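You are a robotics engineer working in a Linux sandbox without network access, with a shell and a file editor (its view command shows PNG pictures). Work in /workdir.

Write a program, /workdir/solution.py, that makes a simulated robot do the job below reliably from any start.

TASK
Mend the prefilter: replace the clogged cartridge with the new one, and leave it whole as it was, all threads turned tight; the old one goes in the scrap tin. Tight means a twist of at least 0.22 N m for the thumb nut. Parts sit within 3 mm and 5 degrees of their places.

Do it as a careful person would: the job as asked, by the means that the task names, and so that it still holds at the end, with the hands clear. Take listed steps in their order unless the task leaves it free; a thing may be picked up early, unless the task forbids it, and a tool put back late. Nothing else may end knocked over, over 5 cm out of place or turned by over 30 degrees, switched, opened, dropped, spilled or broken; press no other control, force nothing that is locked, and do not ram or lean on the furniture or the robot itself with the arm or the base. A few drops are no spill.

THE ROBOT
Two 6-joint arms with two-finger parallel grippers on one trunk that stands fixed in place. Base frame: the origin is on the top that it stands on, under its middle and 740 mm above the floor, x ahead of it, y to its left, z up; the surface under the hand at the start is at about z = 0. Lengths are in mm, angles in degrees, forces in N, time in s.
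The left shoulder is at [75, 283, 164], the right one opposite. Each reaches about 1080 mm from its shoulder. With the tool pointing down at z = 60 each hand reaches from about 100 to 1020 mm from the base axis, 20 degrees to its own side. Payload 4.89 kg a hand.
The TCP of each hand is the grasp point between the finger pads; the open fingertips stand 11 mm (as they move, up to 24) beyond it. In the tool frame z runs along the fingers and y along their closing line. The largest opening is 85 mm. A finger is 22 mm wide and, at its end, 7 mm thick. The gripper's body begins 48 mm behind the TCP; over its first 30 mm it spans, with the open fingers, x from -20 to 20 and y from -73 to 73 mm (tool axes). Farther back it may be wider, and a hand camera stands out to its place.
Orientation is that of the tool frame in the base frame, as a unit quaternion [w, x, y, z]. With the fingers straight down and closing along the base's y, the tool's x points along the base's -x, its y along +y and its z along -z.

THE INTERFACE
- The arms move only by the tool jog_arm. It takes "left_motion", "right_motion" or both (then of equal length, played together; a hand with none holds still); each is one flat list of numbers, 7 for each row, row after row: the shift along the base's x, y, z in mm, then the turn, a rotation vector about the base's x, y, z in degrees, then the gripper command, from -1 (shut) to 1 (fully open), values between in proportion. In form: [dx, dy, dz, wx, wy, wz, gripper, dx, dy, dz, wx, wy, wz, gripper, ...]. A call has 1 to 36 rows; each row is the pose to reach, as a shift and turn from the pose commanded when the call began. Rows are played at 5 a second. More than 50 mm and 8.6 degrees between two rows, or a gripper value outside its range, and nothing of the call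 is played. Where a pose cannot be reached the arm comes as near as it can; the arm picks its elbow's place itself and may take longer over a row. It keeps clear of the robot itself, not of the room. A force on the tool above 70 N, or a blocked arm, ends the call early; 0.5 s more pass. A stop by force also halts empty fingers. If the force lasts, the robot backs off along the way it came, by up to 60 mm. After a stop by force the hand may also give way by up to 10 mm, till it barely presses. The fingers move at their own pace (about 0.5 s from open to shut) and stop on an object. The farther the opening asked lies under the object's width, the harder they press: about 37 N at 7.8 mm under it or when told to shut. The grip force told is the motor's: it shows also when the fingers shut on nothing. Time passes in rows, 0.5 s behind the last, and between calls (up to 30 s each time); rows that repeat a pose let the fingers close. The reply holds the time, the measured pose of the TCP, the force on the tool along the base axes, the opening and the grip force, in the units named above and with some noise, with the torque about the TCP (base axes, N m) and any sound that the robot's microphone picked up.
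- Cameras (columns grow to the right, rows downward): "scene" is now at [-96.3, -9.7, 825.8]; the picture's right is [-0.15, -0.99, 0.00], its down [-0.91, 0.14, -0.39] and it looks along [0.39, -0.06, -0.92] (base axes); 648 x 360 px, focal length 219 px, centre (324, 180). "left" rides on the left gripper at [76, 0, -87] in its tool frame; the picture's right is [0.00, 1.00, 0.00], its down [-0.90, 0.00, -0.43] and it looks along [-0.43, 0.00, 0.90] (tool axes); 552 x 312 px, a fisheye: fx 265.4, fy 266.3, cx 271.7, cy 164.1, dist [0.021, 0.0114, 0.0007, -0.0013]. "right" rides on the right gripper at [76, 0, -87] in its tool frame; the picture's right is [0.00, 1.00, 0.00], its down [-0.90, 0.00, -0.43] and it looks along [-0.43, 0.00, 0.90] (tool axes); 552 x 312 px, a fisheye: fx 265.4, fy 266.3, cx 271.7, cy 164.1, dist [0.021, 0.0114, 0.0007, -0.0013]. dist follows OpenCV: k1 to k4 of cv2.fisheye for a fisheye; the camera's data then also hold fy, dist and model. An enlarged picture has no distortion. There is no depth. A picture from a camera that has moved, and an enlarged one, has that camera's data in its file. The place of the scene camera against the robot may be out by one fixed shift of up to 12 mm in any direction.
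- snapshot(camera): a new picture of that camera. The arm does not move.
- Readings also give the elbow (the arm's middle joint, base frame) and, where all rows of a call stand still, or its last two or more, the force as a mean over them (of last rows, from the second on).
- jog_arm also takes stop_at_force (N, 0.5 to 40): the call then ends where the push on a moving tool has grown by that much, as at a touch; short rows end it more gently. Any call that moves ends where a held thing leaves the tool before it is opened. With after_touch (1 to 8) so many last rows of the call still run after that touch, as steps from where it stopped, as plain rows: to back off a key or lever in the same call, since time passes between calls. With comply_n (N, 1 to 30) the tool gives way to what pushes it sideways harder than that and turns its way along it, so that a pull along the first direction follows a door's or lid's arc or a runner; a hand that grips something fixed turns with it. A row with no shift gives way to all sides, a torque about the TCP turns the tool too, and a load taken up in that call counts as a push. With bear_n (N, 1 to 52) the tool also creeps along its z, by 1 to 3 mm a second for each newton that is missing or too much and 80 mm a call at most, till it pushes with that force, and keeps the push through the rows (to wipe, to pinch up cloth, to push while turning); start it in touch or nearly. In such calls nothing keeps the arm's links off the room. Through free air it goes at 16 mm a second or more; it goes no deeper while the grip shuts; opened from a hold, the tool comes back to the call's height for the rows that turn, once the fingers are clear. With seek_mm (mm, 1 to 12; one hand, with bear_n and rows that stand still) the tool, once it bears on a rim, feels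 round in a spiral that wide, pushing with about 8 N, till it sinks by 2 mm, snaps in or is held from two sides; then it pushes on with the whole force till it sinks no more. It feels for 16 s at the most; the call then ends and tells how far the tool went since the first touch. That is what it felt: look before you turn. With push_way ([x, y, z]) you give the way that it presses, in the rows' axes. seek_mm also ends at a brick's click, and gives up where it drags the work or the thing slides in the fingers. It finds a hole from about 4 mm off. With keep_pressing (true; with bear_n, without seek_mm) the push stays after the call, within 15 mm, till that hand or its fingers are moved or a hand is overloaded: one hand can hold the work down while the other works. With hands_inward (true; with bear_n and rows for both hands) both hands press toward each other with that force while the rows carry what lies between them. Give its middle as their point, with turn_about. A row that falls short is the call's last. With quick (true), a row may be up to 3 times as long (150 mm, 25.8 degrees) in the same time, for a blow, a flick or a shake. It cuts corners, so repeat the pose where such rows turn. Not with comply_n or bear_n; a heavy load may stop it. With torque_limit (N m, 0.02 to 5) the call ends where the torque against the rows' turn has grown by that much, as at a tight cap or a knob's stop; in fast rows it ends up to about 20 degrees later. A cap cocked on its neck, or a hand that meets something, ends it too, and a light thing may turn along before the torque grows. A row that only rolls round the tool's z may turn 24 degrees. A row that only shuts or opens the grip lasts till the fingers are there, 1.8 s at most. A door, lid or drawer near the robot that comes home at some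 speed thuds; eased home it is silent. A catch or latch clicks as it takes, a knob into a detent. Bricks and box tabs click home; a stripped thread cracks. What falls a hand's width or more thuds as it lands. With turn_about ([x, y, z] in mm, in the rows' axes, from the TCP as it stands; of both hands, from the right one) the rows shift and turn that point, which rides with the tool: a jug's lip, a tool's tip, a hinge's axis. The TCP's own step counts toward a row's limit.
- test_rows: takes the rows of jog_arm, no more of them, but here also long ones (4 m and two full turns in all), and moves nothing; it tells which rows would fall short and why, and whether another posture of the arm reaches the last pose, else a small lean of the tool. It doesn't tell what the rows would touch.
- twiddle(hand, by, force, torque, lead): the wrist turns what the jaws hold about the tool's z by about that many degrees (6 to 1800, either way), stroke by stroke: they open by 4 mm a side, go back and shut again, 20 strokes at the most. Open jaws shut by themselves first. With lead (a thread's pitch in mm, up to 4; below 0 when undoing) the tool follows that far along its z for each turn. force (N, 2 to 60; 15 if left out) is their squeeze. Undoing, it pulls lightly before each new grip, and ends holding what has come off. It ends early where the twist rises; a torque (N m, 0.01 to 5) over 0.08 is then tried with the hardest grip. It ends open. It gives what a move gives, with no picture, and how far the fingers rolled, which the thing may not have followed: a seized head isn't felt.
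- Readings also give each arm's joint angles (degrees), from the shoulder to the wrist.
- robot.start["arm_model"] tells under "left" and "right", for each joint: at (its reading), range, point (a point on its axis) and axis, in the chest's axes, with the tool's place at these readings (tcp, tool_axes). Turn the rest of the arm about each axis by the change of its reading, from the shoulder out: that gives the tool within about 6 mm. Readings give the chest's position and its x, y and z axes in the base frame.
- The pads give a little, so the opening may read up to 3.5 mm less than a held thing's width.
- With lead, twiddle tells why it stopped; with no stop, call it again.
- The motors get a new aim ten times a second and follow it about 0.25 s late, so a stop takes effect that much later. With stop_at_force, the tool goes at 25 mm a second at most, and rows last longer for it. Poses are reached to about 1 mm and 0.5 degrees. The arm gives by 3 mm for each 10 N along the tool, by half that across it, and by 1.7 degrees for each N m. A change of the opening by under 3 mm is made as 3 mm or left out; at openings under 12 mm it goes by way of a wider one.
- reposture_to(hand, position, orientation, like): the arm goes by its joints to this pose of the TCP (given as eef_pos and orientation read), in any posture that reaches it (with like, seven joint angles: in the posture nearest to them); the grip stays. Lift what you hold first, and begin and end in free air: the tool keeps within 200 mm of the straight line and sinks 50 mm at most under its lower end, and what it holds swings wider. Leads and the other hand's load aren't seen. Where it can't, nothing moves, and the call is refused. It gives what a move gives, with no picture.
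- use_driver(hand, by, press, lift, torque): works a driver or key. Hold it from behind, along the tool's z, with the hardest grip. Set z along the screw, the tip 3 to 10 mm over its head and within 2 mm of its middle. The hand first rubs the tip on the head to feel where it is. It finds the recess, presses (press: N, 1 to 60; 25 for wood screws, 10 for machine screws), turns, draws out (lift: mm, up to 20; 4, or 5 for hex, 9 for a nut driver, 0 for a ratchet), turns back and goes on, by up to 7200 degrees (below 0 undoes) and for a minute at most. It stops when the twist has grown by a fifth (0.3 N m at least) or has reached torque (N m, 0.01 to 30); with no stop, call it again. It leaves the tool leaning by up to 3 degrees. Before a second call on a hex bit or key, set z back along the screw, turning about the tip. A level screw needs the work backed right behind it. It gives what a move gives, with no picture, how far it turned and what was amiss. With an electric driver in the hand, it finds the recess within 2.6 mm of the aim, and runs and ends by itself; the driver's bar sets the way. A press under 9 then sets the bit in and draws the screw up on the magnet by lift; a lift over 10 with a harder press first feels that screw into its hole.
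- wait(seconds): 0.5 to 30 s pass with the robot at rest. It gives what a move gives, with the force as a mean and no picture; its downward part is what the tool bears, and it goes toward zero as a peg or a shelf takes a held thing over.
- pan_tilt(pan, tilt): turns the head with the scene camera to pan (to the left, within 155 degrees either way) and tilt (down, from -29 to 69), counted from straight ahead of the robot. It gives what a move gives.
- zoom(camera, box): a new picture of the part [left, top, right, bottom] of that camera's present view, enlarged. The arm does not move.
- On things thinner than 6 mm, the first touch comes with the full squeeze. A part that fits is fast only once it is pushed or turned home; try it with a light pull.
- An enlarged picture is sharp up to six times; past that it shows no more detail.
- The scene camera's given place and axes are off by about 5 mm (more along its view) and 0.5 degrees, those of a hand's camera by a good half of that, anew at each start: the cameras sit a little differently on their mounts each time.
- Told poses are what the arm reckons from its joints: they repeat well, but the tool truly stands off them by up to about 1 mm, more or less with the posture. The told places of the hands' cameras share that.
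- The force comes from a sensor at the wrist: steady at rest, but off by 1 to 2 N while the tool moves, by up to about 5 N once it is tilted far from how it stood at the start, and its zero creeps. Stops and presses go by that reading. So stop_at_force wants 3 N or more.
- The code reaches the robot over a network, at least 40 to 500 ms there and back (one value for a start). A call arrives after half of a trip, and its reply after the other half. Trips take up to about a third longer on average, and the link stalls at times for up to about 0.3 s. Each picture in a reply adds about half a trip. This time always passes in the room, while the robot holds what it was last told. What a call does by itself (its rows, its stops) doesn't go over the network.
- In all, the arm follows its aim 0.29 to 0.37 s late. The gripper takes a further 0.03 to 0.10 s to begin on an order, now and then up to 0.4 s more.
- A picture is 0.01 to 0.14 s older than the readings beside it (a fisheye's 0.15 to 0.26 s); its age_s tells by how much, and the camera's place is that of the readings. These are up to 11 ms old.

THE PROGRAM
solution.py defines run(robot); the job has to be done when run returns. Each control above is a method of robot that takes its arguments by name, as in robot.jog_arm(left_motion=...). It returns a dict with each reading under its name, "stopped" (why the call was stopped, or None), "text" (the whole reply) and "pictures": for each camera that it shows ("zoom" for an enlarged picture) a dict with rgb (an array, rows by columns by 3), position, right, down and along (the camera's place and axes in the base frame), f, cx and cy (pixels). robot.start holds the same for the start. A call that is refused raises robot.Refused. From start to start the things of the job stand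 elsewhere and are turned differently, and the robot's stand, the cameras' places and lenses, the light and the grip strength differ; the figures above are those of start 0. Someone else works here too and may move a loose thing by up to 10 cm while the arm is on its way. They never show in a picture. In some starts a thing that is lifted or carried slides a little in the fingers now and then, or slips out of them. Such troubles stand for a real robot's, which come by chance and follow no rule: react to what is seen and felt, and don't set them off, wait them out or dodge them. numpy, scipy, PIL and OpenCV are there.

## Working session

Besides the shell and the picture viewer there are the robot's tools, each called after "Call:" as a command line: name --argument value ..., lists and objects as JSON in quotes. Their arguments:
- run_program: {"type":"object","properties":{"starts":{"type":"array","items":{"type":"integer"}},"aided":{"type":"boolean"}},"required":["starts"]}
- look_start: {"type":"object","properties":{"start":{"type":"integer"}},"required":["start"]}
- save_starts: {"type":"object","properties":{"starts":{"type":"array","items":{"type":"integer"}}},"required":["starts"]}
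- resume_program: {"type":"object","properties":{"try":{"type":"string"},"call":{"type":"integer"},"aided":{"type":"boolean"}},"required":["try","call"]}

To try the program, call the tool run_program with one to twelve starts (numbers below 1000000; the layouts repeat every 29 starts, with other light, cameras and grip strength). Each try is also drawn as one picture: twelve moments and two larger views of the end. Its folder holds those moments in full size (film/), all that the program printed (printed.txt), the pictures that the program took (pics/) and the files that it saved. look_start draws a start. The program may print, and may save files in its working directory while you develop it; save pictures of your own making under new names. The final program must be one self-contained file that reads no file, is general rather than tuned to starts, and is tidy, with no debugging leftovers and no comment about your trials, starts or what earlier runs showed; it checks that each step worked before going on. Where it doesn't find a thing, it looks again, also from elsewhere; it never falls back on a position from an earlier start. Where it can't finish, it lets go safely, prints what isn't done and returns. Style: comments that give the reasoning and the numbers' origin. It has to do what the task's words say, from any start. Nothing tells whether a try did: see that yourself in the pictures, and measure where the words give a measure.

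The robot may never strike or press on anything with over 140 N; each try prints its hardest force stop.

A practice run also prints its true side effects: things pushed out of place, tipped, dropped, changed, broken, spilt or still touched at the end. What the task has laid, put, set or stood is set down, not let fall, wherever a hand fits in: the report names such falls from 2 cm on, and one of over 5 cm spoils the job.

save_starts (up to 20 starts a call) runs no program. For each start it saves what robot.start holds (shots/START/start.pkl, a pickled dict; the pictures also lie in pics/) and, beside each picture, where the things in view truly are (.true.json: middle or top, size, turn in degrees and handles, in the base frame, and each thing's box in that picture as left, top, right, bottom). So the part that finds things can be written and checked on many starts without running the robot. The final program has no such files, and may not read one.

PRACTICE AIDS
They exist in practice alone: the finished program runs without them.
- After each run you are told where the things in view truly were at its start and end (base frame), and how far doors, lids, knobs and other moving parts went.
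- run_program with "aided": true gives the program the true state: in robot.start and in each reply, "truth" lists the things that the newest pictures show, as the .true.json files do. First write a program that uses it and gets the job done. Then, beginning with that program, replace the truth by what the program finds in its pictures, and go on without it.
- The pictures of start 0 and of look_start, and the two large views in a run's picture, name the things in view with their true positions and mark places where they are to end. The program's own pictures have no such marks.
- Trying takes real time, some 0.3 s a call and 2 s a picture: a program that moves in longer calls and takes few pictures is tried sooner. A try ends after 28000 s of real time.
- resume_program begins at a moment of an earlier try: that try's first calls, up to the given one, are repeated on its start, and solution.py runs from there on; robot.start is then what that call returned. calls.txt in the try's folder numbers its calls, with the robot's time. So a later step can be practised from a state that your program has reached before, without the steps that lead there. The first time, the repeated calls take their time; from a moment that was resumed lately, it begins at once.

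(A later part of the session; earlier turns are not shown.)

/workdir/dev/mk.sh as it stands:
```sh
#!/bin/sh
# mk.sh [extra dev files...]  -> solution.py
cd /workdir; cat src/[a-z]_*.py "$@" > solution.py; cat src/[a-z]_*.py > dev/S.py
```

Call:
resume_program --try "049_start1022" --call 418 --aided true

```text
start 1022: the program ran to its end; ended at 825 s after 93 calls; force stops 0; side effects: none; picture: runs/058_start1022/film.png
truly, at the start (base frame, mm): new cartridge middle [300.0, -15.0, 48.0], turned -84.0 degrees; sealing disc middle [290.0, 120.0, 130.0], turned -90.0 degrees; filter housing middle [290.0, 120.0, 94.0], turned -90.0 degrees; thumb nut middle [290.0, 120.0, 173.0], turned -90.0 degrees; clogged cartridge middle [290.0, 120.0, 74.0], turned -90.0 degrees; scrap top [280.0, -237.0, 4.0], turned -63.0 degrees; leaflet middle [562.0, 257.0, 133.0], turned -85.0 degrees
truly, at the end (base frame, mm): new cartridge middle [291.0, 120.0, 74.0], turned -84.0 degrees; sealing disc middle [290.0, 120.0, 130.0], turned -90.0 degrees; filter housing middle [290.0, 120.0, 94.0], turned -90.0 degrees; thumb nut middle [290.0, 120.0, 173.0], turned -24.0 degrees; clogged cartridge middle [278.0, -236.0, 52.0], turned -90.0 degrees; scrap top [280.0, -237.0, 4.0], turned -63.0 degrees; leaflet middle [562.0, 257.0, 133.0], turned -85.0 degrees
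loosening mean -0.31 +-0.02, median -0.31, range -0.45..-0.13
tightening mean 0.38 +-0.03, median 0.38, range 0.12..0.63
nut yaw -30.0 -> -24.0
```

Call:
resume_program --try "049_start1021" --call 424 --aided true

```text
start 1021: the program ran to its end; ended at 864 s after 91 calls; force stops 0; side effects: none; picture: runs/059_start1021/film.png
truly, at the start (base frame, mm): new cartridge middle [411.0, -17.0, 48.0], turned 58.0 degrees; sealing disc middle [290.0, 70.0, 130.0], turned -90.0 degrees; filter housing middle [290.0, 70.0, 94.0], turned -90.0 degrees; thumb nut middle [290.0, 70.0, 173.0], turned -90.0 degrees; clogged cartridge middle [290.0, 70.0, 74.0], turned -90.0 degrees; scrap top [185.0, -200.0, 4.0], turned -122.0 degrees; leaflet middle [607.0, 55.0, 133.0], turned -83.0 degrees
truly, at the end (base frame, mm): new cartridge middle [290.0, 69.0, 74.0], turned 58.0 degrees; sealing disc middle [290.0, 70.0, 130.0], turned -89.0 degrees; filter housing middle [289.0, 70.0, 94.0], turned -90.0 degrees; thumb nut middle [290.0, 70.0, 173.0], turned -24.0 degrees; clogged cartridge middle [181.0, -201.0, 52.0], turned -160.0 degrees; scrap top [185.0, -200.0, 4.0], turned -122.0 degrees; leaflet middle [607.0, 55.0, 133.0], turned -83.0 degrees; scrap tin middle [185.0, -200.0, 18.0], turned -122.0 degrees
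loosening mean -0.27 +-0.02, median -0.27, range -0.49..-0.04
tightening mean 0.45 +-0.02, median 0.45, range 0.25..0.66
nut yaw -28.0 -> -24.0
```

Call:
resume_program --try "049_start1020" --call 414 --aided true

```text
start 1020: the program ran to its end; ended at 1007 s after 93 calls; force stops 0; side effects: none; picture: runs/060_start1020/film.png
truly, at the start (base frame, mm): new cartridge middle [239.0, 55.0, 48.0], turned -1.0 degrees; sealing disc middle [340.0, 120.0, 130.0], turned -90.0 degrees; filter housing middle [340.0, 120.0, 94.0], turned -90.0 degrees; thumb nut middle [340.0, 120.0, 173.0], turned -90.0 degrees; clogged cartridge middle [340.0, 120.0, 74.0], turned -90.0 degrees; scrap top [365.0, -161.0, 4.0], turned -124.0 degrees; leaflet middle [528.0, 264.0, 133.0], turned -89.0 degrees
truly, at the end (base frame, mm): new cartridge middle [340.0, 120.0, 74.0], turned -1.0 degrees; sealing disc middle [340.0, 120.0, 130.0], turned -89.0 degrees; filter housing middle [340.0, 120.0, 94.0], turned -89.0 degrees; thumb nut middle [340.0, 120.0, 173.0], turned -43.0 degrees; clogged cartridge middle [361.0, -159.0, 52.0], turned -90.0 degrees; scrap top [365.0, -161.0, 4.0], turned -124.0 degrees; leaflet middle [528.0, 264.0, 133.0], turned -89.0 degrees; scrap tin middle [365.0, -161.0, 18.0], turned -124.0 degrees
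loosening mean -0.37 +-0.02, median -0.41, range -0.46..-0.22
tightening mean 0.47 +-0.02, median 0.49, range 0.30..0.65
nut yaw -45.0 -> -42.0
```

Call:
resume_program --try "049_start1019" --call 452 --aided true

```text
start 1019: the program ran to its end; ended at 948 s after 95 calls; force stops 0; side effects: none; picture: runs/061_start1019/film.png
truly, at the start (base frame, mm): new cartridge middle [220.0, 86.0, 48.0], turned 36.0 degrees; sealing disc middle [340.0, 70.0, 130.0], turned -90.0 degrees; filter housing middle [340.0, 70.0, 94.0], turned -90.0 degrees; thumb nut middle [340.0, 70.0, 173.0], turned -90.0 degrees; clogged cartridge middle [340.0, 70.0, 74.0], turned -90.0 degrees; scrap top [394.0, -173.0, 4.0], turned -154.0 degrees; leaflet middle [633.0, 110.0, 133.0], turned -95.0 degrees; scrap tin middle [394.0, -173.0, 18.0], turned -154.0 degrees
truly, at the end (base frame, mm): new cartridge middle [340.0, 69.0, 74.0], turned 36.0 degrees; sealing disc middle [340.0, 69.0, 130.0], turned -105.0 degrees; filter housing middle [340.0, 70.0, 94.0], turned -90.0 degrees; thumb nut middle [340.0, 70.0, 173.0], turned -25.0 degrees; clogged cartridge middle [390.0, -175.0, 52.0], turned -90.0 degrees; scrap top [394.0, -173.0, 4.0], turned -154.0 degrees; leaflet middle [633.0, 110.0, 133.0], turned -95.0 degrees; scrap tin middle [394.0, -173.0, 18.0], turned -154.0 degrees
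loosening mean -0.32 +-0.02, median -0.35, range -0.44..-0.12
tightening mean 0.45 +-0.02, median 0.51, range 0.26..0.61
nut yaw -31.0 -> -25.0
```

```bash
cd /workdir && dev/mk.sh && cmp solution.py old/final_a.py && echo "solution.py = clean final"
```

```text
solution.py = clean final
```

```bash
cd /workdir && cmp solution.py runs/052_start1028/solution.py && cmp solution.py runs/042_start1000/solution.py && echo "identical to the file of the 29 unaided tries"; grep -cE "truth|pickle|dev only|dev:" solution.py; grep -l "slipped" runs/042_*/printed.txt runs/049_*/printed.txt runs/052_*/printed.txt
```

```text
identical to the file of the 29 unaided tries
0
runs/042_start1010/printed.txt
runs/042_start1011/printed.txt
runs/049_start1013/printed.txt
runs/049_start1014/printed.txt
runs/049_start1018/printed.txt
runs/049_start1019/printed.txt
runs/052_start1024/printed.txt
runs/052_start1028/printed.txt
```

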